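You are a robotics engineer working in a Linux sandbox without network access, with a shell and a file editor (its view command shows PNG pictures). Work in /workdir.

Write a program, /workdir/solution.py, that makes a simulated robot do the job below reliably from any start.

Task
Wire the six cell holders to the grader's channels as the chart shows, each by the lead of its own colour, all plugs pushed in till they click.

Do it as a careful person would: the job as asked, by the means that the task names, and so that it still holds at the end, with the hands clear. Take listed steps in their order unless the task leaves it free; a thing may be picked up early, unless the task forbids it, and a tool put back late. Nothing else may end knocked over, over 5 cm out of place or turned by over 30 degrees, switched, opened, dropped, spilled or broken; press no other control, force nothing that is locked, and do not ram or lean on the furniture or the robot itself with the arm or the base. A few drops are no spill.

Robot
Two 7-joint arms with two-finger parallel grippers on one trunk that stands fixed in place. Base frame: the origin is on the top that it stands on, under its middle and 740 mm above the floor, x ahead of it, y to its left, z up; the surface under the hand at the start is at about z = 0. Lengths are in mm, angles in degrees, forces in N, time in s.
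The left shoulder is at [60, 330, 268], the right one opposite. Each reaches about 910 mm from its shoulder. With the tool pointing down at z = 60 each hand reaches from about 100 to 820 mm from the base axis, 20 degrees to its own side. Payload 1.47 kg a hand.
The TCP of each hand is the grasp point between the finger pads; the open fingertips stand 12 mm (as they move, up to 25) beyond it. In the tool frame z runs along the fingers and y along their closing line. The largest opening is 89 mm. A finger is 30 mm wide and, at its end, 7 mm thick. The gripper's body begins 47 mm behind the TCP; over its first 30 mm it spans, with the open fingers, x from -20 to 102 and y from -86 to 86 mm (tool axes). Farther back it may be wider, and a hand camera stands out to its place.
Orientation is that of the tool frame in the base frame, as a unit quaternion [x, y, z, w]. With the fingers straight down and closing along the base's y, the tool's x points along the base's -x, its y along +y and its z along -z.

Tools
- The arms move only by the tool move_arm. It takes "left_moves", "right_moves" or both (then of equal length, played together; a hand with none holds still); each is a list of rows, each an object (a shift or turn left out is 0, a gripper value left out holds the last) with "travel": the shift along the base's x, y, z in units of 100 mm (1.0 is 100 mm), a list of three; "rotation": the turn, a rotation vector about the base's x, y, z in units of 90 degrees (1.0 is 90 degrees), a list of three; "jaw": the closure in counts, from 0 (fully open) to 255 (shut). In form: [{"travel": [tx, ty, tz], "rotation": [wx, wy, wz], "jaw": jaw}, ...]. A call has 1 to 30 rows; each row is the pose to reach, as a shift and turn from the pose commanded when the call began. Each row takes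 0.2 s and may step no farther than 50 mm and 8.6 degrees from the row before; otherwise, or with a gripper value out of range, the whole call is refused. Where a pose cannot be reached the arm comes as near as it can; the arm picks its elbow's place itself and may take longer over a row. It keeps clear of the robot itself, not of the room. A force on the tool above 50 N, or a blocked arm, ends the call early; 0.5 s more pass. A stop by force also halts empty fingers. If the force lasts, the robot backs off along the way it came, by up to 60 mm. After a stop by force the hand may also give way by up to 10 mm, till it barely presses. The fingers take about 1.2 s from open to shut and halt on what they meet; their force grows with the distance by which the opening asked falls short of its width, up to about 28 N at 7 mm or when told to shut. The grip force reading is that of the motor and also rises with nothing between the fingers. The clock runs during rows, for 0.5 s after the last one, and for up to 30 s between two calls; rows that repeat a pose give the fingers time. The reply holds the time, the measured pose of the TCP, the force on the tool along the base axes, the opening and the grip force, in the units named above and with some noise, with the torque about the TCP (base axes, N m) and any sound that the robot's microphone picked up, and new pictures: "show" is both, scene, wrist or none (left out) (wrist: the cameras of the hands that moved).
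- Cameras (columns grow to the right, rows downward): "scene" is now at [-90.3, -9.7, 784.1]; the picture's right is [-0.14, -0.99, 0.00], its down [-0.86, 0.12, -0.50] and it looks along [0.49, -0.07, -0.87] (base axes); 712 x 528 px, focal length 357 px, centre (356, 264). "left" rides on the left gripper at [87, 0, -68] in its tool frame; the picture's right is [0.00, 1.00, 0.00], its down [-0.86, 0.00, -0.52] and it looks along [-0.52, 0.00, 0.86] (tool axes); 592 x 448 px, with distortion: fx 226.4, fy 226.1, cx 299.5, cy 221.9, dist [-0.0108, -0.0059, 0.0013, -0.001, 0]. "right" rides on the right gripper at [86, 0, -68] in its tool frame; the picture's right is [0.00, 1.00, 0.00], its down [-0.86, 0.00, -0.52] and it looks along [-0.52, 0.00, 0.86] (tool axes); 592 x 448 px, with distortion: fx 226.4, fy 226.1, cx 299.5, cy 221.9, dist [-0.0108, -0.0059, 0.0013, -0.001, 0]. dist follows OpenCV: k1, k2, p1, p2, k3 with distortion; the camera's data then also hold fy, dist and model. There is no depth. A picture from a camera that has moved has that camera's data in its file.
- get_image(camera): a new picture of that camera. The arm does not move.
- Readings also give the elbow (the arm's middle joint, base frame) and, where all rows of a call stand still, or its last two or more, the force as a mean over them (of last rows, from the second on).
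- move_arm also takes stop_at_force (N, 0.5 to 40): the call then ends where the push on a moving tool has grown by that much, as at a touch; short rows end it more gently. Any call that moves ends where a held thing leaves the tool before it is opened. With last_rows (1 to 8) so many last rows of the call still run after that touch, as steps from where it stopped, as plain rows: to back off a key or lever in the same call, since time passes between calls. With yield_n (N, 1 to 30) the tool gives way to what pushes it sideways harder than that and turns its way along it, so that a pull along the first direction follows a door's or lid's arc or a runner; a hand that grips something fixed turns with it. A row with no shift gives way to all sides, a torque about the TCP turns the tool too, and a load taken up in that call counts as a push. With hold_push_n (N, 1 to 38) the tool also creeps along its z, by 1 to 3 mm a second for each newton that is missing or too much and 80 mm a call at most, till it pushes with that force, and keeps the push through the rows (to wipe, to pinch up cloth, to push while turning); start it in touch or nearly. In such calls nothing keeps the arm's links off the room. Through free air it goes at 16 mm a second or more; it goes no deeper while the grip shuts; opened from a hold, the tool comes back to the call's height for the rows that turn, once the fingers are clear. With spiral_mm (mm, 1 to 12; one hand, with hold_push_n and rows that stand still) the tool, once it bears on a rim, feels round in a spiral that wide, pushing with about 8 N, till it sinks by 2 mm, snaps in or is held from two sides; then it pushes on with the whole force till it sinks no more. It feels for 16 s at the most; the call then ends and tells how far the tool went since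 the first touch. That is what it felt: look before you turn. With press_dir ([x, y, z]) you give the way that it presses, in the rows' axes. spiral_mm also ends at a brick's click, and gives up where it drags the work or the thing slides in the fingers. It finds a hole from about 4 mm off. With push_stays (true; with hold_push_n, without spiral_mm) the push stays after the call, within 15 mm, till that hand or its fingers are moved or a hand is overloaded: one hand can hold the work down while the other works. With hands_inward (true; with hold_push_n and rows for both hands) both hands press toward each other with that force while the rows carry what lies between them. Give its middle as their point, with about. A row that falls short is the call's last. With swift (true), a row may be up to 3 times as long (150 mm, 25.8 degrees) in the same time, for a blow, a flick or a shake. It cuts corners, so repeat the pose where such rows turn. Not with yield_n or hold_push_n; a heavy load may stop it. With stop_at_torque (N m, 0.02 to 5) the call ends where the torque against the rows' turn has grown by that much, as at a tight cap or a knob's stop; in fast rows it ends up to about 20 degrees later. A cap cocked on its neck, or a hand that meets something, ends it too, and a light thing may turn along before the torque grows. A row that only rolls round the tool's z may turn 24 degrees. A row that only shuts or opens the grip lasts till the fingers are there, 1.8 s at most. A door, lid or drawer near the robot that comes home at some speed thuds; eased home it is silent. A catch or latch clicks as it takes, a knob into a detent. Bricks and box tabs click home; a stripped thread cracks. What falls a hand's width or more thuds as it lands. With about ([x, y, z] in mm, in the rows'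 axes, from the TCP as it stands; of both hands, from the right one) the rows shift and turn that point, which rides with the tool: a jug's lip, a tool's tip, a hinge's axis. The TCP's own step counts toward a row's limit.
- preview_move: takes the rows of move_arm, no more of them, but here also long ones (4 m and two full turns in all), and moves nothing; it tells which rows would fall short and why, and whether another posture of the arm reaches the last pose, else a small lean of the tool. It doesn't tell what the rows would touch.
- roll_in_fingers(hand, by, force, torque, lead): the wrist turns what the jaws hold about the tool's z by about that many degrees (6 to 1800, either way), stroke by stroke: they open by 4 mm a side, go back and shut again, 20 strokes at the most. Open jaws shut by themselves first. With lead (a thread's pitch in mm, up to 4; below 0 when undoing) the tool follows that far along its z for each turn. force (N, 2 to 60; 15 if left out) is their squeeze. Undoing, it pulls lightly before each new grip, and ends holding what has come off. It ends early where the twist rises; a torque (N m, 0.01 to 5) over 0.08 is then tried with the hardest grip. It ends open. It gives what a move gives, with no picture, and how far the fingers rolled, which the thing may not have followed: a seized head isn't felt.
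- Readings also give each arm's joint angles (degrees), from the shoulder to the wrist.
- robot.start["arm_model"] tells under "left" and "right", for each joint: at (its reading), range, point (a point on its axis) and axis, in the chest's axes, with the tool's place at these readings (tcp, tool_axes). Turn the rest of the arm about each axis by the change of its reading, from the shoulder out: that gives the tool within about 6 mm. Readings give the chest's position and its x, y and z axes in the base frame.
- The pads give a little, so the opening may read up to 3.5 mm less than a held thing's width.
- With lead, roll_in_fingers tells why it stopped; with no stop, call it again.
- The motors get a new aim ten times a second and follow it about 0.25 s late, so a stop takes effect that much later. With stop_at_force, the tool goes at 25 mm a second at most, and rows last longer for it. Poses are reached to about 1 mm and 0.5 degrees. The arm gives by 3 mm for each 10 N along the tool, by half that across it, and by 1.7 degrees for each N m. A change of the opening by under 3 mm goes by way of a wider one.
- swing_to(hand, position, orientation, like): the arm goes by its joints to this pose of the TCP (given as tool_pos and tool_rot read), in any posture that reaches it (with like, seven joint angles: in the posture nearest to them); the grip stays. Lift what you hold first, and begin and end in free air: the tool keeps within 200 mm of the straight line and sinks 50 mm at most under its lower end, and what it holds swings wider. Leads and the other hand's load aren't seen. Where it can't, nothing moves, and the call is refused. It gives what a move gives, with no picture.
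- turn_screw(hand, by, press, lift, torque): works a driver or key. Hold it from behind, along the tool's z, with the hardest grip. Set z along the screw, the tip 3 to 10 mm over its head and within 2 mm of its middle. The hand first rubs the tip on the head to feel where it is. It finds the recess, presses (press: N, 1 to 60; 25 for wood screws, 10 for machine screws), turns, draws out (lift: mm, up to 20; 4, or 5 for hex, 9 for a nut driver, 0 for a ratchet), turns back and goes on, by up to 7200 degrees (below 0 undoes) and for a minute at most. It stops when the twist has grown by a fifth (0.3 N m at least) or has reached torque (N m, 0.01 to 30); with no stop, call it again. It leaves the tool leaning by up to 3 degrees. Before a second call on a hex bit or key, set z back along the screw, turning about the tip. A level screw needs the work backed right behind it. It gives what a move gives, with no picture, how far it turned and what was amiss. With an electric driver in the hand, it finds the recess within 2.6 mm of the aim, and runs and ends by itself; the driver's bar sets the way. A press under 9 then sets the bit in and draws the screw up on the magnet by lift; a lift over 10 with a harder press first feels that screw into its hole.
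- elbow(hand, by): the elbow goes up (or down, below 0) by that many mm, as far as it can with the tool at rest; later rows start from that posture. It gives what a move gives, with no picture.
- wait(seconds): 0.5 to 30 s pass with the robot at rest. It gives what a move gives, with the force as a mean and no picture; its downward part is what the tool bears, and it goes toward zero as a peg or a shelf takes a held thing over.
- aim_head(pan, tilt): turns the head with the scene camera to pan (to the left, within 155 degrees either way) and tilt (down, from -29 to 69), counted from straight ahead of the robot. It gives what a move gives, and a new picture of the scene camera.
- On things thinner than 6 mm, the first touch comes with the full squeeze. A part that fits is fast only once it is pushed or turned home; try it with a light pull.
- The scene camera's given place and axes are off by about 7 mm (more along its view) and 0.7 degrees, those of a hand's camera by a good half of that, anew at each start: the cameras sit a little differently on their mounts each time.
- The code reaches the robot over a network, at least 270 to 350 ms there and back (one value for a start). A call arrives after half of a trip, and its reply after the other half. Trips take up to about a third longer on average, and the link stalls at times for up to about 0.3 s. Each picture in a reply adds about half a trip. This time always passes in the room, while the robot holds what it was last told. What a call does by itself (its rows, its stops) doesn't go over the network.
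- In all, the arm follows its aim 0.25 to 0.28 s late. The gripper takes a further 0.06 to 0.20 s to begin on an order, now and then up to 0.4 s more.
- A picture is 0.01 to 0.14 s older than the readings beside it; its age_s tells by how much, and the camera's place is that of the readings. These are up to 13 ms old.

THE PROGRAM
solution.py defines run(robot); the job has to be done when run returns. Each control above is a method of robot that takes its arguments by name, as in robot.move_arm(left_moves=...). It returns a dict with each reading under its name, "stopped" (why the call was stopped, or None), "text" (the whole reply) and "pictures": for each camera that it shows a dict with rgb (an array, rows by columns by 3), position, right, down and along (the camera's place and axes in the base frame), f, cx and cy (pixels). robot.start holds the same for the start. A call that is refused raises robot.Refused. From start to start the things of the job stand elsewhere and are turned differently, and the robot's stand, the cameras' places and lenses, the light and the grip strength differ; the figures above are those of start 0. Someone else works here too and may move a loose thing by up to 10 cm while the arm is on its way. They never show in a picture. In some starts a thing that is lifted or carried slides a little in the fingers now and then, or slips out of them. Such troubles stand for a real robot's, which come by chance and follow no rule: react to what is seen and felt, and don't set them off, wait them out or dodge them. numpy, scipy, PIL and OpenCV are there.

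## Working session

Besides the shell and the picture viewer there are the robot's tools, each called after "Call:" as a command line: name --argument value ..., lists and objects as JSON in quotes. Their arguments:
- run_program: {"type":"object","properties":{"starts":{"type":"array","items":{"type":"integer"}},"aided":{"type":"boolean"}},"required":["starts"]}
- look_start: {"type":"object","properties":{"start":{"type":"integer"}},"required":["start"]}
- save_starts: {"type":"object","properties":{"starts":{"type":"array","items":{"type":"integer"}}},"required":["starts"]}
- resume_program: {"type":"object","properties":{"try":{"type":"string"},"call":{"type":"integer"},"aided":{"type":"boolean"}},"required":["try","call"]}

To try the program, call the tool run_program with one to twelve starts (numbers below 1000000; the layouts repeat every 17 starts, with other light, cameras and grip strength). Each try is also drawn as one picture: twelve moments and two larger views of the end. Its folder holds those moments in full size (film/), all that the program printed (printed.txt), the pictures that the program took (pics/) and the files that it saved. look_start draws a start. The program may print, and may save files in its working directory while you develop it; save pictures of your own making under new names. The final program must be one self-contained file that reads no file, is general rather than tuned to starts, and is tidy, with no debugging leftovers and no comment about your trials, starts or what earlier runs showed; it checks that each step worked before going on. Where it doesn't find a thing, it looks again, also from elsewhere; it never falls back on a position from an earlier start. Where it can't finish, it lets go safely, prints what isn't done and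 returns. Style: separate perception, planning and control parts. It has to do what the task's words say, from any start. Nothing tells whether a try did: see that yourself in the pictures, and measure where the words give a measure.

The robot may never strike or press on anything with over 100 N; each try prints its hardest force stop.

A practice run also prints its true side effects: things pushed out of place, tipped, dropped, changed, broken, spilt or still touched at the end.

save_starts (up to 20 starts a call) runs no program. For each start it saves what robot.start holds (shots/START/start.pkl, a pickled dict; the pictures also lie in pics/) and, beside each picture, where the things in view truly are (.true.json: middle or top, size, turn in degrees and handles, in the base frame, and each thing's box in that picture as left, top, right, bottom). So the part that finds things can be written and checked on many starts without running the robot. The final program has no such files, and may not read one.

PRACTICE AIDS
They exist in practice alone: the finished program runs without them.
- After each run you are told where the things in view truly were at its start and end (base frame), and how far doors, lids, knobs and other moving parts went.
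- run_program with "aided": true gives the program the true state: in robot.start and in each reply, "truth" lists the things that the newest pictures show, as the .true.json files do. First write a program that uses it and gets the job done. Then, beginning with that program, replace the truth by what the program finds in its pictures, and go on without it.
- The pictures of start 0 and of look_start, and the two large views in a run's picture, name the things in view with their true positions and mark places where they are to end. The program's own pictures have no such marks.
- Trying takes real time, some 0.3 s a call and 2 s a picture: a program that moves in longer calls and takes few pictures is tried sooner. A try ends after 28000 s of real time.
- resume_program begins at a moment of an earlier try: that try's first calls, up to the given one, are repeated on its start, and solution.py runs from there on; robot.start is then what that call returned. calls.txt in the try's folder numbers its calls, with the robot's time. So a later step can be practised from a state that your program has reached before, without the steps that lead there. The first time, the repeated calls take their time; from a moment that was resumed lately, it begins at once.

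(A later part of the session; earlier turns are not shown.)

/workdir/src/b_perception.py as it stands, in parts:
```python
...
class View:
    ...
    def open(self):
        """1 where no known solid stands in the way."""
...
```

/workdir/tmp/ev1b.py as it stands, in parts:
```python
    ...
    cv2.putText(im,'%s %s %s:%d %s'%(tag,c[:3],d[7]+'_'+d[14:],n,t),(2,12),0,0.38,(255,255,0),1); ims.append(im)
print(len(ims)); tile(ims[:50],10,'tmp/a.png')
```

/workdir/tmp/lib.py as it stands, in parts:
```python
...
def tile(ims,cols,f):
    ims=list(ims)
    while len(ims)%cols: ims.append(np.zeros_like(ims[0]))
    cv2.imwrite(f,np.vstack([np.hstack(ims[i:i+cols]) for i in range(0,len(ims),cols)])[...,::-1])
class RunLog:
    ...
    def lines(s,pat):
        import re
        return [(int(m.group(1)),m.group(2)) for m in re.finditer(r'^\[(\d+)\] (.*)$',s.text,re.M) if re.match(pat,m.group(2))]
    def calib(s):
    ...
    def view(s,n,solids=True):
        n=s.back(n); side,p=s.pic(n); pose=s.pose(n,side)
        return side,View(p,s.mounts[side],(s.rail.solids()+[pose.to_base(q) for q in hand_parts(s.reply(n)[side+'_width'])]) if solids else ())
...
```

```bash
cd /workdir && ls runs tmp dev && python tmp/rounds.py 020 | head -150
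```

```text
dev:
base.py
build.sh
exp1.py
exp2.py
exp3.py
exp4.py
wrap.py
x.py

runs:
002_start1
003_start0
004_start0
005_start0
006_start0
007_start0
009_start0
010_start0
011_start0
011_start1
011_start2
011_start3
012_start2
013_start0
014_start1
015_start0
015_start1
015_start2
015_start4
015_start5
015_start6
015_start7
015_start8
016_start0
016_start1
016_start10
016_start11
016_start2
016_start3
016_start4
016_start5
016_start6
016_start7
016_start8
016_start9
017_start0
018_start0
019_start0
019_start3
020_start0
020_start1
020_start10
020_start11
020_start2
020_start3
020_start4
020_start5
020_start6
020_start7
020_start8
020_start9

tmp:
a.png
b.png
brief.sh
c.png
calls.py
cam.py
dry.py
ev1.py
ev1_0.pkl
ev1_1.pkl
ev1b.py
grid.py
lib.py
look.py
lookmap.py
m0.png
m1.png
mkset.py
mont.py
new1.py
ov.py
rounds.py
set.pkl
show.py
src_v2
src_v3
src_v4
t.py
t1.py
t10.py
t11.py
t12.py
t13.py
t14.py
t15.py
t16.py
t17.py
t2.py
t20.py
t21.py
t22.py
t3.py
t30.py
t31.py
t32.py
t4.py
t5.py
t6.py
t7.py
t8.py
t9.py
tr.py
z.png
== 020_start0
  56 P red(358,-57,-105) r>4 @59 sw25 * !!something is under the fingers
  66 P red(320,-47,-102) r>4 @69 sw50 h3 * !!something is under the fingers
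  75 P pur(262,-50,123) l>8 @79 sw5 g13.4 (0.25,1.0) OK
  157 D red(376,18,-102) l>76 @162 h0 * g3.6
  179 P red(228,-86,-126) r>4 @183 dip5 g13.2 (0.75,8.0) OK
  218 P whi(342,-226,78) r>3 @222 sw10 g12.8 (-0.5,-1.0) OK
  241 P whi(301,-218,66) l>1 @245 h1 g12.9 (0.0,1.0) OK
  261 P gre(318,60,-111) r>7 @265 dip5 sw55 * !!something is under the fingers
  273 D gre(277,205,-43) r>164 @276 h1 * !!something is under the fingers
  283 P gre(324,57,-108) r>7 @286 b0.68/0.68 sw40 g13.1 (-4.75,3.0) NOCLICK [2.4 -0.1 -3.8] (0.5,3.0) NOCLICK [2.1 0. -2.9] lay aside [299.1 -91.4 30.3]
  317 P gre(374,0,-33) r>7 @320 roll12 h3 * !!something is under the fingers
  326 P gre(297,-95,-123) r>7 @329 dip15 z10 g13.5 (1.0,3.0) OK
  345 P gre(379,-8,-33) r>10 @349 h5 g13.1 * pull2 !!the lead is caught
  364 P gre(367,-28,156) r>10 @367 dip30 z17 h3 g13.3 pull3 * !!the lead is caught END [0, 1, 2, 3, 4, 5, 6, 7, 8, 9, 11] failed 7
== 020_start1
  178 P pur(222,-27,126) r>8 @182 h1 g13.2 (0.25,4.0) OK
  200 D pur(248,-330,173) r>92 @203 h0 * g3.5 pull2 !!the lead is caught
  263 P gre(353,13,-84) r>10 @268 b0.16/0.45 !!the plug is no longer there
  273 D gre(302,97,44) l>148 @276 h0 g2.8
  292 P gre(296,38,93) r>10 @296 h1 g13.1 (0.5,0.0) OK END [0, 1, 2, 3, 4, 5, 6, 7, 8, 9, 10, 11] failed 
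== 020_start2
  38 D red(396,218,-46) l>204 @42 h8 !!the cable does not lie free there
  43 D red(398,218,-45) l>204 @46 h6 !!the cable does not lie free there
  47 D red(351,242,12) l>260 @50 h6 !!the cable does not lie free there
  51 D red(398,218,-46) l>204 @54 h9 !!the cable does not lie free there
  55 D red(359,243,-1) l>252 @59 h7 !!the cable does not lie free there
  82 P yel(410,-141,60) r>9 @86 roll19 h5 !!cables lie about the plug
  87 D yel(326,-215,11) l>116 @91 h0 g3.1
  108 P yel(159,8,123) r>9 @112 dip5 z10 g13.3 (2.5,9.0) OK
  128 P pur(250,-148,117) l>8 @132 roll-25 g14.4 (-4.25,-5.0) sits badly lay aside [270. -229.1 35.9]
  151 D red(400,218,-46) l>204 @154 h7 !!the cable does not lie free there
  194 D red(350,185,-30) r>196 @197 h0 g3.4
  213 P red(261,26,-90) l>0 @217 dip15 z11 g13.4 (-0.75,7.0) OK
  275 P gre(369,71,-84) r>7 @278 sw20 h1 * !!something is under the fingers
  285 P gre(294,71,-117) r>7 @288 sw15 g13.0 (-1.0,0.0) OK END [0, 2, 4, 5, 6, 7, 8, 9, 11] failed 8
== 020_start3
  98 P pur(203,-134,75) l>8 @102 sw20 g12.9 (-1.0,1.0) OK
  183 P whi(280,-84,93) l>3 @187 dip-5 g12.9 (0.5,2.0) OK
  204 P whi(322,-81,99) l>1 @207 dip-5 sw60 g13.1 (-0.5,1.0) OK
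  245 P gre(269,5,-57) r>10 @249 b0.75/0.34 sw60 h6 !!cables lie about the plug
  251 D gre(359,101,136) l>260 @255 h0 * g3.5 * pull3 !!the lead is caught *
  269 P gre(309,4,-117) r>10 @273 sw50 INDIRECT g13.2 lay aside [278.7 -59.4 25.4]
  287 P gre(258,-63,147) r>10 @290 dip5 g12.8 (1.0,6.0) OK gap3:1.75/1.0/0.96 gap5:1.75/1.0/0.95 gap11:-2.0/1.0/0.83 END [0, 1, 2, 3, 4, 5, 6, 7, 8, 9, 10, 11] failed 
== 020_start4
  39 P yel(359,-260,93) r>9 @42 dip-5 roll19 * g14.5 (0.25,-4.0) NOCLICK [-8.1 0.9 0.2] None lay aside [205.3 -481.9 29.5] *
  64 P yel(201,-477,96) r>9 @67 dip5 g12.6 (0.75,4.0) OK
  105 P red(299,-155,-99) r>0 @108 roll32 h5 !!cables lie about the plug
  109 D red(314,-88,-108) l>68 @114 h0 g3.1 * pull1 * pull3 !!the lead is caught *
  128 D red(290,16,-91) r>180 @132 h0 g3.2 * pull3 !!the lead is caught
  144 P red(299,-155,-93) r>0 @147 roll32 h5 <<stopped in row 1 (right hand): the held thing left the tool; the commanded pose is>> g0.1 !!the fingers did not close on the plug alone
  156 D red(321,8,-104) l>164 @162 h0 * g3.5
  181 P red(321,7,-87) r>0 @185 * !!something is under the fingers
  194 P red(298,32,117) l>0 @197 b-0.04/0.56 !!the plug is no longer there
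  198 P red(314,-3,-66) r>0 @202 roll-19 h2 g14.1 (-2.0,0.0) OK
  240 D pur(191,-282,124) l>76 @243 h0 !!the grasp is out of reach
  252 P pur(149,-218,126) l>11 @255 roll7 INDIRECT g13.6 lay aside [201.5 -178.3 28.5] *
  330 P gre(263,-59,-60) r>7 @333 roll7 h25 !!cables lie about the plug
  334 P gre(290,-38,-51) r>7 @337 roll-7 h7 !!cables lie about the plug END [0, 2, 4, 5, 6, 8, 9, 11] failed 9
== 020_start5
  150 P pur(220,-187,63) r>11 @154 roll-32 g0.0 !!the fingers did not close on the plug alone
  162 D pur(249,-362,168) r>220 @165 h0 !!the grasp is out of reach
  173 P pur(218,-185,63) r>11 @176 roll-32 h1 <<stopped in row 1 (right hand): the held thing left the tool; the commanded pose is>> g0.2 !!the fingers did not close on the plug alone
  186 D pur(178,-259,87) l>84 !!the left arm cannot get there
  194 D pur(196,-328,125) l>156 @197 h0 !!the left arm cannot get there !!the left arm cannot get there !!the left arm cannot get there !!the left arm cannot get there !!the left arm cannot get there !!the left arm cannot get there !!the left arm cannot get there !!the left arm cannot get there !!the left arm cannot get there END [0, 2, 4, 5, 6, 8, 9] failed 5
== 020_start6
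  74 P red(348,-57,-84) l>0 @78 b0.71/0.64 sw60 g13.3 * pull1 * pull1 * pull1 * pull3 !!the lead is caught
  100 D red(345,4,-95) l>60 @104 h0 g2.8 * pull2 !!the lead is caught *
  114 D red(364,115,-101) l>172 @118 h0 g3.0
  136 P red(355,80,-54) l>0 @139 roll7 h9 * g13.1 (0.25,0.0) OK
  234 P gre(341,46,-54) r>7 @237 b0.61/0.46 roll-28 h14 !!cables lie about the plug
  238 P whi(280,-150,90) l>3 @242 dip-5 g13.0 (-3.0,6.0) OK
  258 P whi(325,-149,84) l>1 @261 dip-5 sw25 g12.7 (-0.5,1.0) OK
  279 D gre(272,167,-63) r>148 @283 h0 g3.2 * pull3 !!the lead is caught
  298 P gre(251,93,-27) l>7 @302 dip-5 roll-19 h6 * !!something is under the fingers
  309 P gre(314,58,12) l>7 @312 b0.73/0.37 sw40 h25 !!cables lie about the plug
  313 P gre(251,94,-30) l>7 @316 dip5 roll-19 h8 * g13.1 (-1.25,-2.0) OK
  333 D gre(200,56,43) l>124 @336 h0 * g3.2 *
  351 P gre(257,-107,-27) r>10 @356 dip5 z10 sw30 h1 g12.6 (0.0,5.0) OK END [0, 1, 2, 3, 4, 5, 6, 7, 8, 9, 10, 11] failed 
== 020_start7
  40 P yel(361,-205,96) r>9 @44 roll19 g14.1 * pull3 * !!the lead is caught
  56 D yel(350,-337,48) r>140 @60 h0 g3.8
  78 P yel(219,-186,135) r>9 @81 dip10 z11 g13.0 (-2.25,9.0) OK
  135 P gre(299,-42,-81) r>7 @138 h1 g12.9 (-1.25,1.0) OK
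  152 P gre(341,-25,-99) r>10 @155 roll12 h1 INDIRECT * g13.3 lay aside [270.9 -15.4 27.7] *
  167 P gre(255,-18,180) r>10 @170 dip15 z12 g12.8 (-1.5,4.0) OK
  207 D pur(207,-447,132) r>244 @211 h0 * g3.7
  226 P pur(324,-262,-81) r>11 @230 dip5 roll-12 g13.0 (-3.0,8.0) OK
  285 D whi(255,-448,110) r>236 @290 h1 * g3.7 *
  308 P whi(268,-394,135) r>3 @311 dip10 z12 !!the plug has no room
  312 D whi(329,-583,102) r>228 @316 h0 g3.5
  332 P whi(132,-546,-147) r>3 @335 h2 * g13.1 (-1.0,1.0) OK
  352 D whi(281,-282,-162) r>228 @356 h5 !!the cable does not lie free there
  358 D whi(217,-350,-126) l>132 @362 h13 !!the cable does not lie free there END [0, 2, 3, 4, 5, 6, 7, 8, 9, 10, 11] failed 4
== 020_start8
  112 P blu(294,-46,-108) r>2 @115 dip-5 h1 g13.3 (-1.75,6.0) OK
  172 P pur(224,-192,99) l>8 @175 roll-28 h1 !!the left arm cannot get there
  180 P gre(300,129,78) l>7 @183 b0.77/0.51 sw55 h28 !!cables lie about the plug
  184 P pur(224,-192,99) r>8 @188 roll28 h1 !!the right arm cannot get there
  194 P pur(236,-155,105) l>8 @198 roll32 g0.0 !!the fingers did not close on the plug alone
  207 D pur(252,-240,112) r>84 @211 h0 * g3.6
  231 P pur(168,-253,177) l>8 @235 h7 g13.6 !!the lead is caught
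  251 D pur(284,-296,153) r>124 @256 h0 <<stopped in row 4 (right hand): the force on the tool passed its limit at 50 N (the>> g3.6 *
  289 D pur(267,-255,159) r>84 @293 h0 * g3.4
  327 D gre(319,211,-104) l>76 @332 h0 * g3.6
  349 P gre(243,214,171) l>7 @352 g13.2 (-1.0,1.0) OK END [0, 1, 2, 3, 4, 5, 6, 7, 8, 9, 11] failed 5
== 020_start9
  39 D red(395,112,-65) r>100 @42 h0 g3.8
  95 P yel(410,-84,117) r>9 @99 roll22 * g14.4 (-5.0,3.0) sits badly lay aside [214.5 -188.7 34.2]
  114 P yel(223,-193,-90) r>9 @117 g18.0 !!the fingers did not close on the plug alone
  125 P yel(277,-149,-60) r>9 @129 dip-15 z10 g12.8 (0.5,3.0) OK
  226 P gre(314,79,126) l>7 @230 dip10 b0.78/0.41 sw40 g13.2 None lay aside [269.7 -190.6 25.5] *
  246 P gre(260,-173,-84) r>7 @250 dip5 g13.3 (-0.75,3.0) OK
  304 P whi(279,-41,138) l>1 @307 h3 g13.4 (-1.75,0.0) OK gap8:-1.25/1.0/0.11 pressed 8 0.0 12.8 [-0. 0.8 -0.4] [] END [0, 1, 2, 3, 4, 5, 6, 7, 8, 9, 10, 11] failed 
== 020_start10
  122 P pur(219,-137,78) r>11 @126 b0.64/0.72 sw40 g13.1 * pull4 !!the lead is caught
  140 D pur(204,-213,90) l>76 @144 h0 * g3.6
  162 P pur(294,-239,-33) r>11 @167 dip5 z10 g12.9 (2.75,2.0) OK
  250 P gre(315,74,-129) l>10 @254 b0.72/0.79 sw60 * !!something is under the fingers
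  262 P gre(324,79,-132) l>10 @265 b0.7/0.78 sw60 * !!something is under the fingers
  273 P gre(358,92,-111) l>10 @276 b0.64/0.63 sw40 * g12.4 (-0.5,3.0) OK
  316 P whi(268,-21,54) l>1 @320 b0.63/0.9 sw45 g12.8 (-1.0,34.0) sits badly lay aside [327.2 295.3 26.4] * pull3 !!the lead is caught *
  337 P whi(400,261,57) l>1 @341 dip5 h2 g13.4 (0.75,0.0) OK gap5:2.25/1.0/0.89 gap6:2.25/1.0/0.9 END [0, 1, 2, 3, 4, 5, 6, 7, 8, 9, 10, 11] failed 
== 020_start11
  100 P pur(258,-231,78) r>8 @103 h1 g13.0 (0.25,0.0) OK
  121 P pur(217,-219,63) r>11 @124 sw20 g13.2 pull3 !!the lead is caught
  138 D pur(242,-383,153) r>196 @141 h0 * g3.1 pull1
  160 P pur(224,-249,135) r>11 @163 !!the plug has no room
  164 P pur(224,-248,135) l>11 @168 INDIRECT g13.2 lay aside [169.7 -110.1 26. ]
  245 P whi(311,-128,81) l>3 @249 roll7 h1 g13.1 pull2 !!the lead is caught
  263 P whi(269,-121,78) l>3 @266 dip-5 roll-7 g13.6 (-3.75,-1.0) OK
  303 P gre(293,61,-69) r>7 @306 b0.75/0.6 h28 !!cables lie about the plug
  307 D gre(255,154,-66) r>100 @310 h0 g2.7 *
  346 D gre(237,114,70) l>84 @349 h0 * g3.0
  367 P gre(198,72,69) r>10 @371 dip5 sw45 g13.3 (7.5,45.0) sits badly lay aside [250.7 -221.4 19.5] END [0, 1, 2, 3, 4, 5, 6, 7, 8, 9, 11] failed 4
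```

```bash
cd /workdir && ls runs/020_start0 runs/020_start0/film | head -40; cat tmp/ov.py tmp/look.py tmp/calls.py tmp/show.py tmp/lib.py; ls shots | head -50
```

```text
runs/020_start0:
calib.pkl
calls.txt
film
film.png
log.pkl
log.txt
pics
printed.txt
solution.py

runs/020_start0/film:
00_0s.png
01_34s.png
02_83s.png
03_132s.png
04_188s.png
05_276s.png
06_350s.png
07_498s.png
08_696s.png
09_862s.png
10_1010s.png
11_1133s.png
# ov.py out cols run:call,call ...  overviews with the plugs found and the task's target
exec(open('/workdir/tmp/lib.py').read())
import re
ims=[]; sc=float(os.environ.get('S',1.25))
for a in sys.argv[3:]:
    d,ns=a.split(':'); L=RunLog('runs/'+d); L.calib()
    for n in map(int,ns.split(',')):
        side,v=L.view(n,False); im=cv2.resize(v.rgb,None,fx=sc,fy=sc,interpolation=cv2.INTER_CUBIC)
        for m,t in L.lines('plugs'):
            if m==n or L.back(m)==L.back(n):
                for c,x,y,h,b in eval(t[6:]):
                    f=level_frame([x,y,6.5],h); p=(v.project(f.to_base([[0,0,0],[30,0,0]]))+.5)*sc
                    cv2.line(im,tuple(p[0].astype(int)),tuple(p[1].astype(int)),(0,0,0),1,cv2.LINE_AA)
        for m,t in L.lines('task'):
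            if m==n:
                p=np.array(re.search(r'\[(.*?)\]',t)[1].split(),float); cv2.circle(im,tuple(((v.project(p)+.5)*sc).astype(int)),int(11*sc),(0,255,255),1,cv2.LINE_AA)
        im=im[::-1,::-1][int(110*sc):].copy(); cv2.putText(im,'%s:%d'%(d,n),(4,16),0,0.55,(0,255,255),2); ims.append(im)
tile(ims,int(sys.argv[2]),sys.argv[1])
# look.py RUN out [pattern-index...]: the three close views of each 'close look' with the refit and the cloud
exec(open('/workdir/tmp/lib.py').read())
import re
def close_views(L,n):
    ns=[]; k=n
    while len(ns)<3: k=L.back(k); ns.insert(0,k); k-=1
    vs=[L.view(k)[1] for k in ns]
    seated=[int(re.search(r'\] (\d+) True',[t for m,t in L.lines('task Pick') if m<k][-1]).group(1)) for k,t in L.lines('pushed') if k<n and 'snap' in t]
    for v in vs: v.solids=list(v.solids)+[L.rail.seated_plug(i).to_base(PLUG_ROOM) for i in seated]
    return vs
def task_before(L,n):
    t=[t for m,t in L.lines('task') if m<n][-1]; m=re.match(r'task (\w+) (\w+) \[(.*?)\] (\S+)',t)
    return m.group(1),m.group(2),np.array(m.group(3).split(),float),float(m.group(4))
RGB=dict(red=(255,0,0),yellow=(255,255,0),green=(0,200,0),blue=(0,80,255),purple=(200,0,255),white=(255,255,255))
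def panel(L,n,S=260):
    kind,c,p,h=task_before(L,n); vs=close_views(L,n); b=L.rail.bench_z
    if kind=='Pick': plug=fit_plug(vs,c,p,b,18); fr=level_frame(plug.frame.origin,plug.frame.heading)
    else: plug=None; fr=level_frame(p,h)
    cab=find_cables(vs,fr,b); ims=[]
    for v in vs:
        ctr=v.project(fr.origin); sc=S/130
        dim=(v.rgb*(0.55+0.45*v.open[...,None])).astype(np.uint8)
        im=cv2.resize(cv2.getRectSubPix(dim,(130,130),tuple(ctr)),(S,S),interpolation=cv2.INTER_CUBIC)
        for part in (PLUG_BODY,PLUG_BOOT) if plug else ():
            px=(v.project(plug.frame.to_base(part))-ctr+64.5+.5)*sc-.5
            cv2.polylines(im,[cv2.convexHull((px*16).astype(np.int32))],True,(0,255,255),1,cv2.LINE_AA,4)
        ims.append(im[::-1,::-1].copy())
    top=np.full((S,S,3),70,np.uint8); side=top.copy(); k=S/140
    keep=about_plug(cab,plug) if plug else None
    for name,pts in cab.items():
        for q in pts:
            x,y,z=fr.to_local(q); used=keep is None or (np.abs(keep-q).sum(1)<1e-6).any()
            col=tuple(int(a*(1 if used else .55)) for a in RGB[name])
            cv2.circle(top,(int(S/2-y*k),int(S*.55-x*k)),1,col,-1)
            if abs(y)<25: cv2.circle(side,(int(S*.45+x*k),int(S-30-(q[2]-b)*k*1.5)),1,col,-1)
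    cv2.rectangle(top,(int(S/2-21*k),int(S*.55-8.5*k)),(int(S/2+21*k),int(S*.55+21.5*k)),(0,255,255),1); cv2.line(side,(0,S-30),(S,S-30),(0,0,0))
    cv2.putText(side,'%s:%d %s %s'%(L.d[5:],n,kind,c),(2,14),0,0.45,(0,255,255),1)
    if plug: cv2.putText(side,'b %.2f %.2f dip %d z %.0f'%(plug.body,plug.boot,plug.frame.dip,plug.frame.origin[2]-b),(2,32),0,0.45,(0,255,255),1)
    nxt=[t for m,t in L.lines('grasp|gripped|SETBACK|cable |held|task') if m>=n]
    for i,t in enumerate(nxt[:4]):
        if t.startswith('task'): break
        cv2.putText(side,re.sub(r'grasp \[.*?\]|opening|direct| +(?= )|indrance','',t)[:36],(2,50+16*i),0,0.4,(255,255,255),1)
    return np.hstack(ims+[top,side])
if __name__=='__main__':
    rows=[]
    for a in sys.argv[2:]:
        d,_,ns=a.partition(':'); L=RunLog(d); L.calib()
        for n in map(int,ns.split(',')) if ns else [n for n,_ in L.lines('close look|cable [(N]')]: rows.append(panel(L,n))
    tile(rows,1,sys.argv[1])
# calls.py RUN from to
exec(open('/workdir/tmp/lib.py').read())
L=RunLog(sys.argv[1]); a,b=int(sys.argv[2]),int(sys.argv[3])
for n in range(a,min(b,len(L.calls))+1):
    name,kw,r=L.calls[n-1]
    side='left' if 'left_moves' in kw else 'right' if 'right_moves' in kw else None
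    if side is None: print(n,name,kw); continue
    rows=kw[side+'_moves']; p=L.pose(n,side)
    print(n,side[0],'t%.0f'%r['clock'],len(rows),'rows last',np.array(rows[-1].get('travel',[0,0,0]))*100,np.array(rows[-1].get('rotation',[0,0,0]))*90,rows[-1].get('jaw'),{k:v for k,v in kw.items() if 'moves' not in k and k not in('press_dir',) and v!='none'},'->',p.origin,Arm(side,level_frame([60,330*SIDES[side],268],0)).angles(p),'w',r[side+'_width'],'F',r[side+'_force'],r.get('heard') or '',(r['stopped'] or '')[:int(os.environ.get('W',60))], np.array(r[side+'_joint angles']).round().astype(int) if os.environ.get('J') else '')
    if os.environ.get('T'): print('    ',r['text'][:int(os.environ['T'])])
# show.py RUN out cols scale call...   (call numbers, or a log pattern with :from:to)
exec(open('/workdir/tmp/lib.py').read())
L=RunLog(sys.argv[1]); out,cols,sc=sys.argv[2],int(sys.argv[3]),float(sys.argv[4]); ns=[]
crop=os.environ.get('CROP')
for a in sys.argv[5:]:
    if a.isdigit(): ns.append(int(a))
    else:
        p,i,j=(a.split(':')+['0','999'])[:3]; ns+=[n for n,_ in L.lines(p)][int(i):int(j)]
ims=[]
for n in ns:
    side,p=L.pic(n); im=p['rgb'] if side=='scene' else p['rgb'][::-1,::-1]
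    im=cv2.resize(im,(592,448))
    if crop: x0,y0,x1,y1=map(int,crop.split(',')); im=im[y0:y1,x0:x1]
    im=cv2.resize(im,None,fx=sc,fy=sc,interpolation=cv2.INTER_CUBIC if sc>1 else cv2.INTER_AREA)
    cv2.putText(im,'%d %s'%(n,side),(4,16),0,0.55,(0,255,255),2); ims.append(im)
tile(ims,cols,out)
import json,glob,pickle,time,sys,os
exec(''.join(open(f).read() for f in sorted(glob.glob('/workdir/src/[a-z]_*.py'))))
np.set_printoptions(precision=1,suppress=True,linewidth=200)
def loadpic(f):
    d=json.load(open(f+'.json')); d['rgb']=cv2.imread(f+'.png')[...,::-1].copy(); return d
def draw(view,plugs,scale=2,flip=True):
    im=cv2.resize(view.rgb,None,fx=scale,fy=scale,interpolation=cv2.INTER_CUBIC)
    op=cv2.resize(view.open,None,fx=scale,fy=scale,interpolation=cv2.INTER_NEAREST)
    im=(im*(0.6+0.4*op[...,None])).astype(np.uint8)
    for p in plugs:
        for part in (PLUG_BODY,PLUG_BOOT):
            px=(view.project(p.frame.to_base(part))+.5)*scale-.5
            cv2.polylines(im,[cv2.convexHull((px*16).astype(np.int32))],True,(0,255,255),1,cv2.LINE_AA,4)
    if flip: im=im[::-1,::-1].copy()
    for p in plugs:
        px=(view.project(p.frame.origin)+.5)*scale
        if flip: px=np.array(im.shape[1::-1])-px
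        cv2.putText(im,'%.2f %.2f'%(p.body,p.boot),(int(px[0])+15,int(px[1])-12),0,0.45,(0,0,0),1,cv2.LINE_AA)
    return im
def tile(ims,cols,f):
    ims=list(ims)
    while len(ims)%cols: ims.append(np.zeros_like(ims[0]))
    cv2.imwrite(f,np.vstack([np.hstack(ims[i:i+cols]) for i in range(0,len(ims),cols)])[...,::-1])
class RunLog:
    def __init__(s,d):
        s.d=d if d.startswith('runs') else glob.glob('/workdir/runs/%s*'%d)[0]
        s.start,s.calls=pickle.load(open(s.d+'/log.pkl','rb'))
        s.text=open(s.d+('/log.txt' if os.path.exists(s.d+'/log.txt') else '/printed.txt')).read()
        s.files=sorted(glob.glob(s.d+'/pics/*.png'))
        s.pics={}
        for f in s.files:
            j=json.load(open(f[:-4]+'.json'))
            s.pics[(os.path.basename(f)[:-4].split('_')[1],tuple(np.round(j['position'],1)),round(j.get('age_s',0),3))]=f[:-4]
    def reply(s,n): return s.calls[n-1][2]
    def back(s,n):
        while not s.reply(n).get('pictures'): n-=1
        return n
    def pic(s,n):
        r=s.reply(s.back(n)); side,p=next(iter(r['pictures'].items()))
        return side,loadpic(s.pics[(side,tuple(np.round(np.array(p['position']).tolist(),1)),round(p.get('age_s',0),3))])
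    def pose(s,n,side):
        r=s.reply(n); return Frame(np.array(r[side+'_tool_pos'],float),Rotation.from_quat(r[side+'_tool_rot']).as_matrix())
    def lines(s,pat):
        import re
        return [(int(m.group(1)),m.group(2)) for m in re.finditer(r'^\[(\d+)\] (.*)$',s.text,re.M) if re.match(pat,m.group(2))]
    def calib(s):
        f=s.d+'/calib.pkl'
        if not os.path.exists(f):
            n=s.lines('calibrated')[0][0]; shots=[]
            for i in range(1,n+1):
                if s.reply(i)['pictures']:
                    side,p=s.pic(i)
                    if side=='scene': rail=find_rail(View(p)); continue
                    shots.append((side,p,[s.pose(i,side).to_base(q) for q in hand_parts(s.reply(i)[side+'_width'])]))
            rail=snap_rail(View(shots[0][1]),rail); rail,m,a=calibrate(shots,rail)
            pickle.dump((rail.frame.origin,rail.frame.heading,rail.holder_colours,rail.offsets,m),open(f,'wb'))
        o,h,c,off,s.mounts=pickle.load(open(f,'rb')); s.rail=Rail(level_frame(o,h),c,off)
    def view(s,n,solids=True):
        n=s.back(n); side,p=s.pic(n); pose=s.pose(n,side)
        return side,View(p,s.mounts[side],(s.rail.solids()+[pose.to_base(q) for q in hand_parts(s.reply(n)[side+'_width'])]) if solids else ())
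def log(*a):
    if os.environ.get('V'): print(*a)
0
1
10
11
12
13
14
15
16
17
18
19
2
20
21
22
23
24
25
26
27
28
29
3
30
31
32
33
4
5
6
7
8
9
```

```bash
cd /workdir && python - <<'E'
exec(open('/workdir/tmp/lib.py').read())
ims=[]
for s in (0,1,2,3,4,5,6,7,8,9,10,11):
    L=RunLog('runs/020_start%d'%s); L.calib()
    n=L.lines('plugs')[0][0]
    side,v=L.view(n,False)
    im=v.rgb[::-1,::-1][100:].copy(); cv2.putText(im,str(s),(4,16),0,0.55,(0,255,255),2); ims.append(im)
tile(ims,3,'tmp/a.png')
E
```

```text
(no output)
```

View /workdir/tmp/a.png

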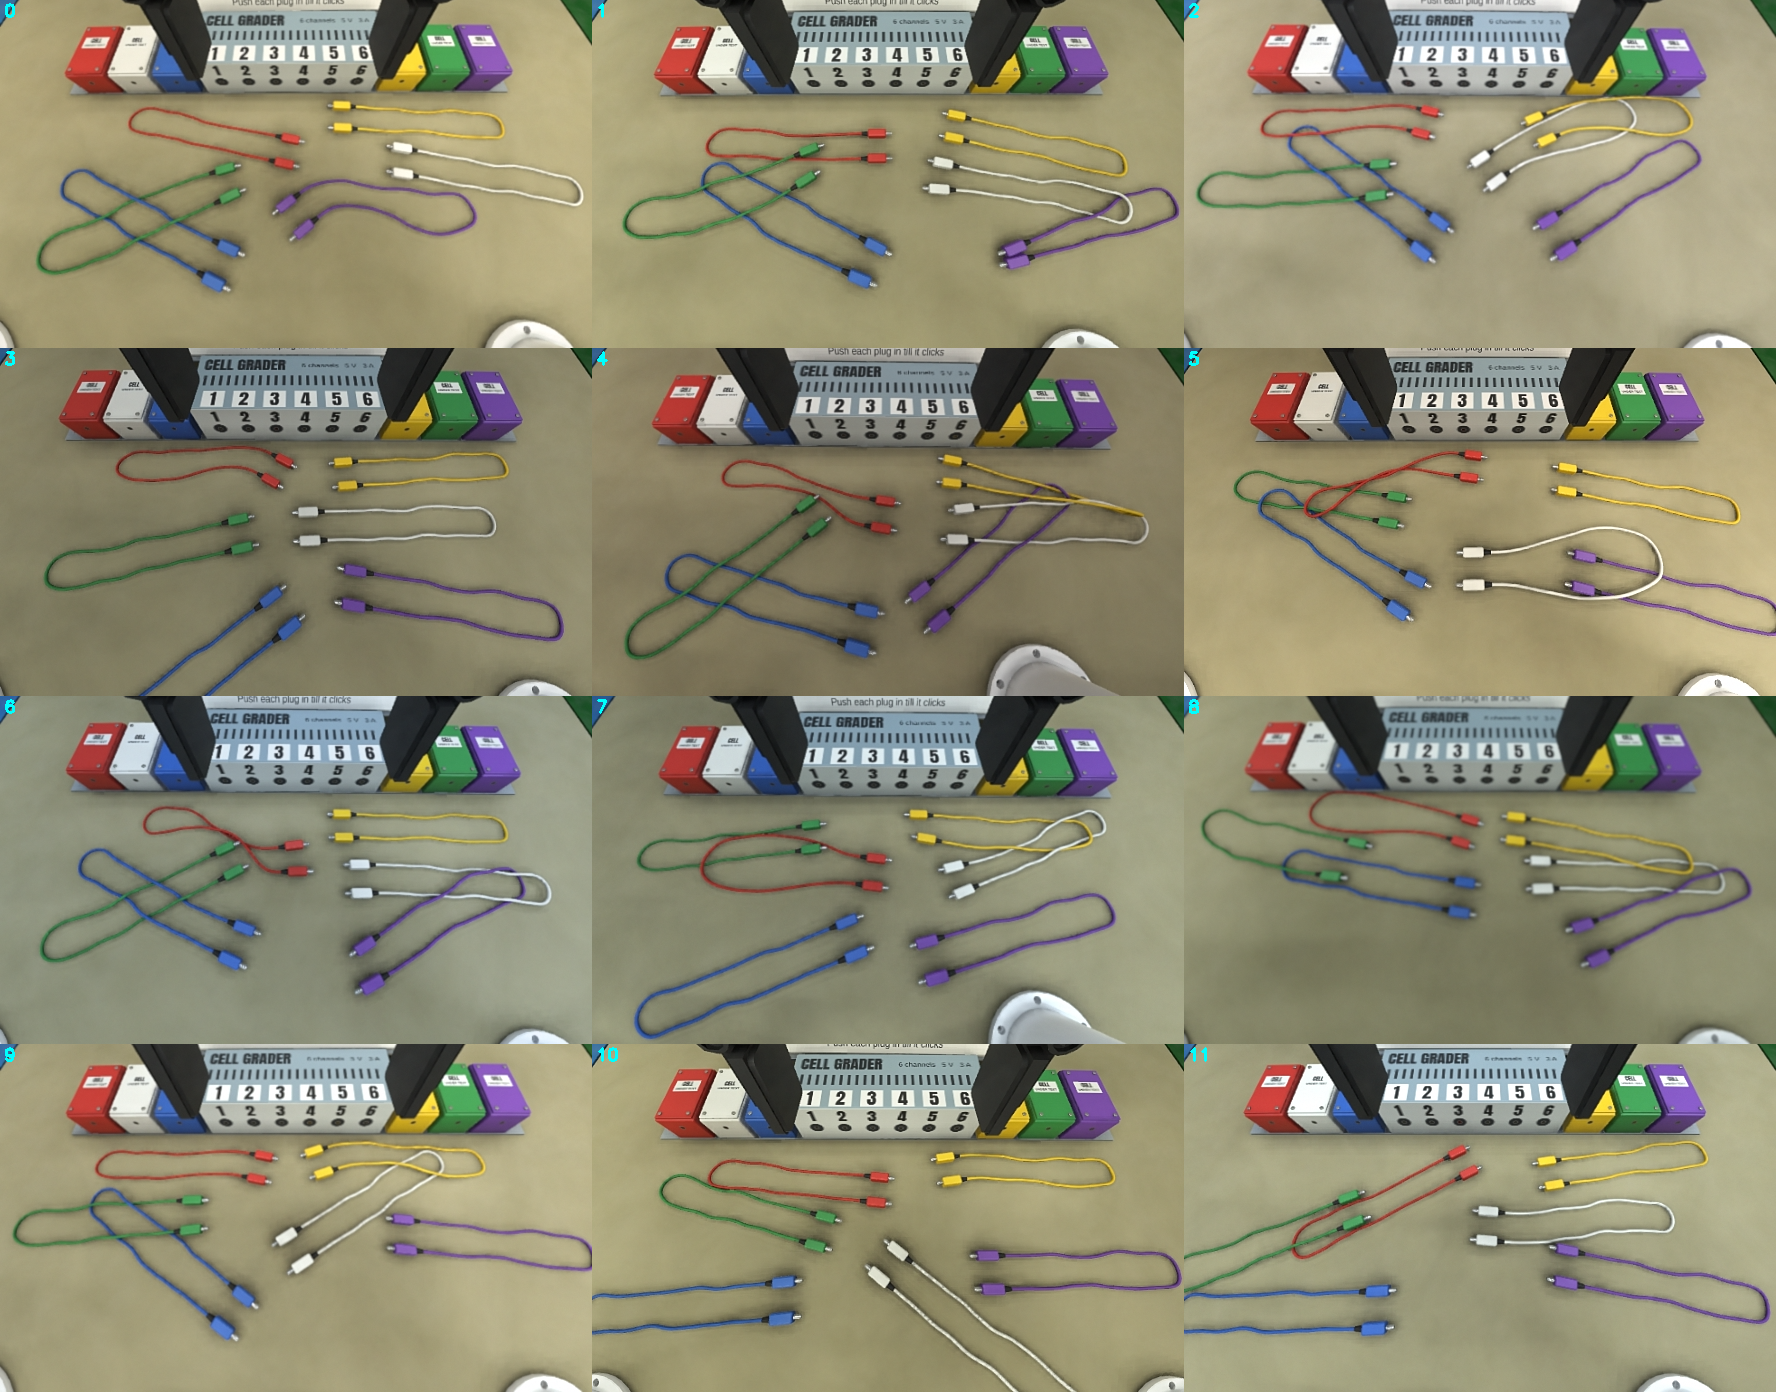

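View /workdir/runs/020_start1/film.png

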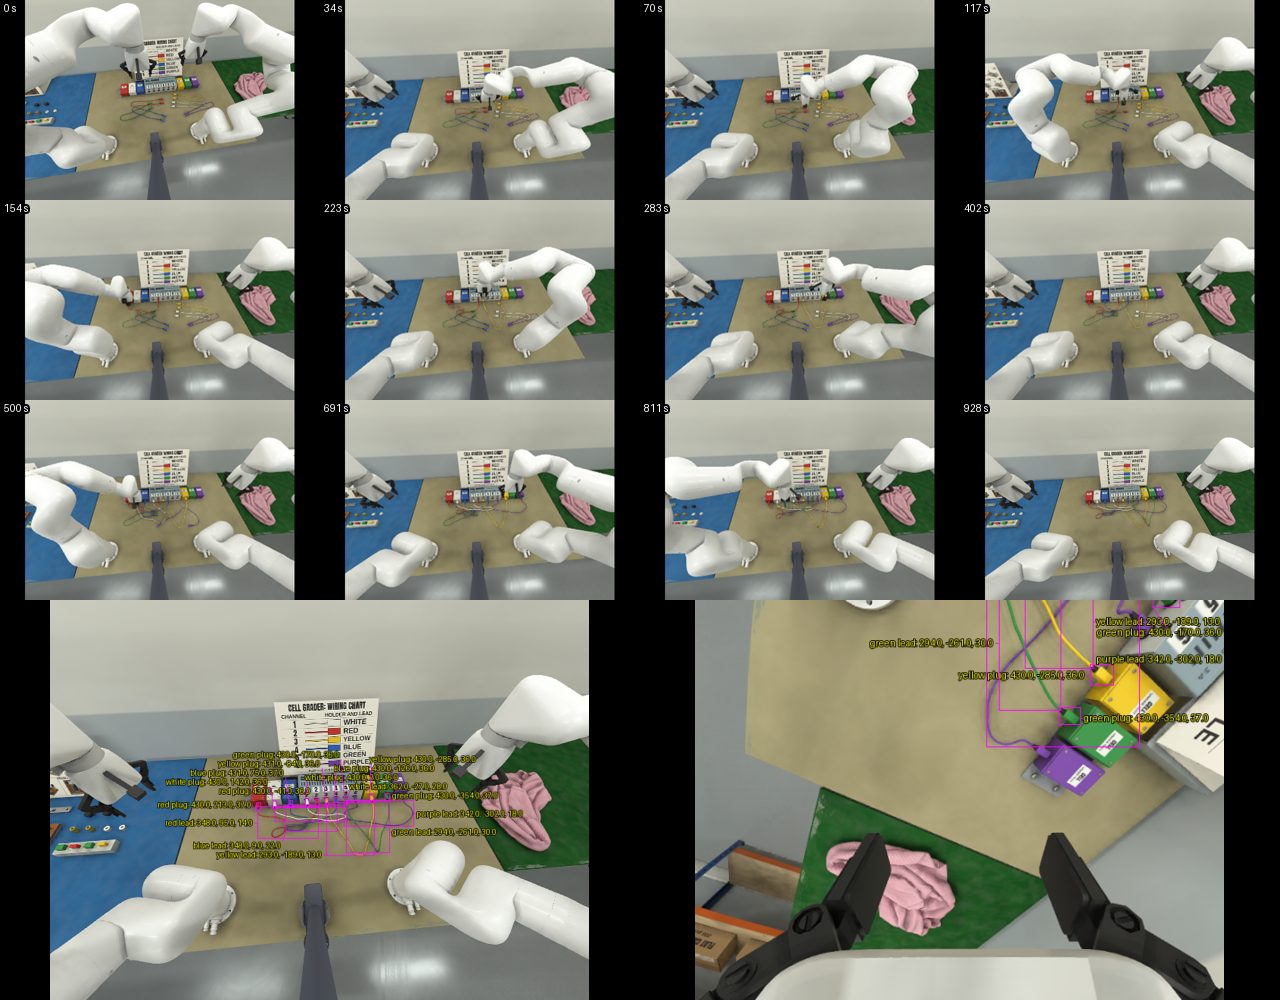

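```bash
cd /workdir && grep -l "pop" runs/*/log.txt runs/*/printed.txt 2>/dev/null; grep -n "pop" runs/*/log.txt runs/*/printed.txt 2>/dev/null | cut -c1-220 | head -30; J=1 python tmp/calls.py 020_start5 180 215 | cut -c1-260
```

```text
runs/006_start0/printed.txt
runs/009_start0/printed.txt
runs/011_start0/printed.txt
runs/011_start1/printed.txt
runs/011_start2/printed.txt
runs/015_start6/printed.txt
runs/006_start0/printed.txt:33:l [ 417.5 -235.4   57.3] [417.6, -235.4, 57.4] [-0.1  0.1  0. ] w 12.7 F [0.95, -0.74, -0.36] t 45.9 ['heard: pop']
runs/006_start0/printed.txt:49:l [ 400.  -235.3   56.6] [400.7, -235.8, 56.9] [ 0.   0.1 -0.1] w 13.0 F [-0.15, 0.08, -0.21] t 73.6 ['heard: pop']
runs/009_start0/printed.txt:68:[140] HEARD pop
runs/011_start0/printed.txt:77:[153] HEARD pop
runs/011_start1/printed.txt:77:[137] HEARD pop
runs/011_start2/printed.txt:58:[121] HEARD pop
runs/015_start6/printed.txt:202:[209] HEARD pop
180 r t518 1 rows last [-0.7 -0.8  0.1] [0.3 0.2 0.1] None {} -> [ 234.3 -200.7   44.2] [-116.9   -0.1  -31.9] w 20.3 F [0.9, 0.5, -0.6]   [  1  -7  17 161  30  54 -69]
181 r t520 4 rows last [ -7.9   4.4 -13.8] [-0.1  0.1 -0.1] None {'stop_at_force': 5} -> [ 225.4 -195.9   30.4] [-116.8   -0.1  -32. ] w 20.3 F [-0.2, 0.1, -0.3]   [  2  -5  18 162  32  51 -70]
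182 r t522 1 rows last [0 0 0] [0 0 0] 255 {} -> [ 225.  -196.2   30.2] [-117.    -0.   -32.3] w 0.2 F [0.8, -0.3, 0.9]  stopped in row 1 (right hand): the held thing left the tool; [  2  -5  18 162  32  51 -70]
183 r t524 1 rows last [0 0 0] [0 0 0] 189 {} -> [ 224.9 -196.2   30.4] [-117.    -0.   -32.3] w 22.6 F [0.2, -0.1, 0.8]   [  2  -5  18 162  32  51 -70]
184 r t525 4 rows last [ 0.   0.  99.6] [ 0. -0.  0.] None {} -> [ 224.  -196.5  128.9] [-117.    -0.1  -32.1] w 22.6 F [-0.1, -0.4, 0.1]   [  2 -26  15 159  28  74 -64]
185 r t529 12 rows last [49.2 74.2 64.2] [  4.8 -17.3  60. ] 0 {} -> [ 273.5 -121.7  193.4] [-55.6  -3.3 -15.4] w 88.6 F [0.4, 0.0, -1.0]   [ 16 -20  22 140  12  75 -93]
186 r t532 12 rows last [44.9 67.3 58.5] [15.8 -4.1 53.9] 0 {'show': 'wrist'} -> [319.4 -55.1 252.8] [-0.1 -7.1 -0. ] w 88.6 F [-0.2, -0.8, -0.9]   [  25  -15   17  127    9   73 -142]
187 r t537 10 rows last [ -29.4 -414.9   67.2] [ -3.7  -6.4 -59.8] None {} -> [ 289.1 -468.8  319.9] [-60.3  -0.1  -0.1] w 88.6 F [0.1, 0.2, -0.1]   [  -9  -44  -15  137  -10   86 -139]
188 l t542 17 rows last [ -62.4 -631.  -206.9] [ -4.6   6.9 -52.6] 0 {'show': 'wrist'} -> [ 227.4 -161.5  110.9] [ 7.1 -7.8 -0.1] w 88.9 F [0.0, -1.0, -0.2]   [  58   19   11  113    5   50 -108]
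189 l t543 4 rows last [-75.9  45.7  11.7] [ 1.1 -7.7  0.2] 0 {'show': 'wrist'} -> [ 152.2 -115.1  122. ] [ 7.3 -0.  -0.1] w 88.9 F [0.2, -0.6, -0.2]   [ 64   6  14 129  -2  45 -93]
190 l t546 4 rows last [  13.4 -109.8    0.6] [ 0.1  0.  -0. ] 0 {'show': 'wrist'} -> [ 159.6 -187.7  122.5] [ 7.3 -0.2  0.1] w 88.9 F [0.0, -0.6, 0.2]   [ 66  18  14 112  -6  50 -90]
191 l t549 9 rows last [130.4 337.7 157.5] [-0.1 -0.2 12.7] None {} -> [290.2 148.2 280.8] [20.  -0.1  0. ] w 88.9 F [0.3, -0.1, 0.3]   [  48  -37   -8  141   -5   76 -117]
192 swing_to {'hand': 'left', 'position': [290.2, 148.2, 280.8], 'orientation': [-0.174, 0.985, 0.0, -0.001], 'like': [63.293890788153114, -30.0, -25.0, 130.0, -10.0, 80.0, np.float64(-121.67022064298075)]}
193 l t554 11 rows last [-124.6 -373.  -158. ] [  0.1  -0.1 -12.8] 0 {'show': 'wrist'} -> [ 182.4 -174.9  143. ] [9.1 0.1 0.1] w 88.9 F [-0.1, 0.0, -0.3]   [ 78  15  -1 113   0  52 -95]
194 l t556 6 rows last [136.  122.7 108.9] [-0.7  7.1 -9. ] 0 {'show': 'wrist'} -> [318.3 -51.7 253.2] [-0.1 -7.2 -0.2] w 88.9 F [0.5, 1.0, -0.4]   [  62    1   -9  111    6   72 -129]
195 l t561 9 rows last [ -20.3 -238.2 -142. ] [  0.5   0.7 -35.2] 0 {'show': 'wrist'} -> [ 298.2 -290.2  110.6] [-35.4  -7.8   0.2] w 88.9 F [-0.2, 0.1, -0.4]   [  68   54    0   54    4   78 -149]
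196 l t563 4 rows last [-25.2  85.5  12. ] [-4.6 -6.2  0.1] 0 {'show': 'wrist'} -> [ 271.2 -204.6  123. ] [-35.4   0.   -0.1] w 88.9 F [0.0, -0.4, -0.4]   [  71   26   -3  100    2   54 -148]
197 l t565 4 rows last [-61.8 -89.9  -0.4] [ 0.1 -0.   0.1] 0 {'show': 'wrist'} -> [ 210.3 -294.8  122.5] [-35.2  -0.1   0.1] w 88.9 F [-0.5, 0.0, 0.1]   [  76   40    0   78    0   63 -139]
198 l t568 13 rows last [ -7.5 -18.1  -1.4] [-0.  -0.1 90.5] 209 {} -> [ 209.1 -298.2  122.6] [-14.   -0.3  -0. ] w 16.3 F [-0.5, -0.7, -0.1]   [  80   41   -5   77    4   63 -120]
199 l t570 11 rows last [ 80.9 448.2 157.4] [ 0.1 -0.3 34. ] None {} -> [ 215.9 -258.1  137.2] [-10.8   0.1   0. ] w 16.3 F [-0.7, 0.7, 0.4]   [  80   32   -6   89    3   60 -118]
200 l t571 22 rows last [-18.9 -68.8 -62.5] [ -0.1   0.1 135.7] 209 {} -> [ 215.3 -262.8  135.3] [-0.9 -0.3  0.2] w 16.3 F [0.5, 0.1, -0.4]   [  80   33   -7   87    4   60 -108]
201 l t572 1 rows last [0 0 0] [0 0 0] 189 {} -> [ 215.2 -262.6  135. ] [-0.9 -0.3  0.2] w 23.3 F [-0.1, 0.3, 0.7]   [  80   33   -7   87    4   60 -108]
202 l t574 7 rows last [103.2 210.3 116.9] [-0.2  6.7  0.9] 0 {'show': 'wrist'} -> [ 216.4 -261.1  136.7] [-0.9 -0.3  0.2] w 89.0 F [-0.3, -0.9, -0.1]   [  80   32   -7   88    4   60 -108]
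203 l t575 10 rows last [ 73.6 411.1 143.3] [-0.2 -0.4 20.9] None {} -> [ 216.4 -261.1  136.6] [-0.9 -0.3  0.2] w 89.0 F [0.5, 0.7, 0.1]   [  80   32   -7   88    4   60 -108]
204 l t576 7 rows last [102.  208.8 115.3] [-0.2  6.7  0.9] 0 {'show': 'wrist'} -> [ 216.4 -261.1  136.6] [-0.9 -0.3  0.2] w 89.0 F [0.4, -0.2, -0.2]   [  80   32   -7   88    4   60 -108]
205 l t577 7 rows last [102.  208.8 115.3] [-0.2  6.7  0.9] 0 {'show': 'wrist'} -> [ 216.4 -261.1  136.6] [-0.9 -0.3  0.2] w 89.0 F [-1.0, 0.1, 0.4]   [  80   32   -7   88    4   60 -108]
206 l t579 10 rows last [ 73.6 411.1 143.4] [-0.2 -0.4 20.9] None {} -> [ 216.4 -261.1  136.6] [-0.9 -0.3  0.2] w 89.0 F [-0.4, 0.5, 0.3]   [  80   32   -7   88    4   60 -108]
207 l t580 7 rows last [102.  208.8 115.3] [-0.2  6.7  0.9] 0 {'show': 'wrist'} -> [ 216.4 -261.1  136.6] [-0.9 -0.3  0.2] w 89.0 F [0.8, 0.4, 0.3]   [  80   32   -7   88    4   60 -108]
208 l t581 7 rows last [102.  208.8 115.3] [-0.2  6.7  0.9] 0 {'show': 'wrist'} -> [ 216.4 -261.1  136.6] [-0.9 -0.3  0.2] w 89.0 F [0.7, -0.2, 1.2]   [  80   32   -7   88    4   60 -108]
209 l t582 10 rows last [ 73.6 411.1 143.4] [-0.2 -0.4 20.9] None {} -> [ 216.4 -261.1  136.6] [-0.9 -0.3  0.2] w 89.0 F [0.6, -0.2, 0.0]   [  80   32   -7   88    4   60 -108]
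210 l t583 7 rows last [102.  208.8 115.3] [-0.2  6.7  0.9] 0 {'show': 'wrist'} -> [ 216.4 -261.1  136.6] [-0.9 -0.3  0.2] w 89.0 F [-0.1, 0.2, 0.6]   [  80   32   -7   88    4   60 -108]
211 l t584 7 rows last [102.  208.8 115.3] [-0.2  6.7  0.9] 0 {'show': 'wrist'} -> [ 216.4 -261.1  136.6] [-0.9 -0.3  0.2] w 89.0 F [-0.2, -0.2, 0.8]   [  80   32   -7   88    4   60 -108]
212 l t586 10 rows last [ 73.6 411.1 143.4] [-0.2 -0.4 20.9] None {} -> [ 216.4 -261.1  136.6] [-0.9 -0.3  0.2] w 89.0 F [-0.3, -0.2, 0.2]   [  80   32   -7   88    4   60 -108]
213 l t587 7 rows last [102.  208.8 115.3] [-0.2  6.7  0.9] 0 {'show': 'wrist'} -> [ 216.4 -261.1  136.6] [-0.9 -0.3  0.2] w 89.0 F [0.0, -0.1, 0.7]   [  80   32   -7   88    4   60 -108]
214 l t588 7 rows last [102.  208.8 115.3] [-0.2  6.7  0.9] 0 {'show': 'wrist'} -> [ 216.4 -261.1  136.6] [-0.9 -0.3  0.2] w 89.0 F [0.4, 0.2, 0.1]   [  80   32   -7   88    4   60 -108]
215 l t589 10 rows last [ 73.6 411.1 143.4] [-0.2 -0.4 20.9] None {} -> [ 216.4 -261.1  136.6] [-0.9 -0.3  0.2] w 89.0 F [-0.1, 0.2, -0.1]   [  80   32   -7   88    4   60 -108]
```

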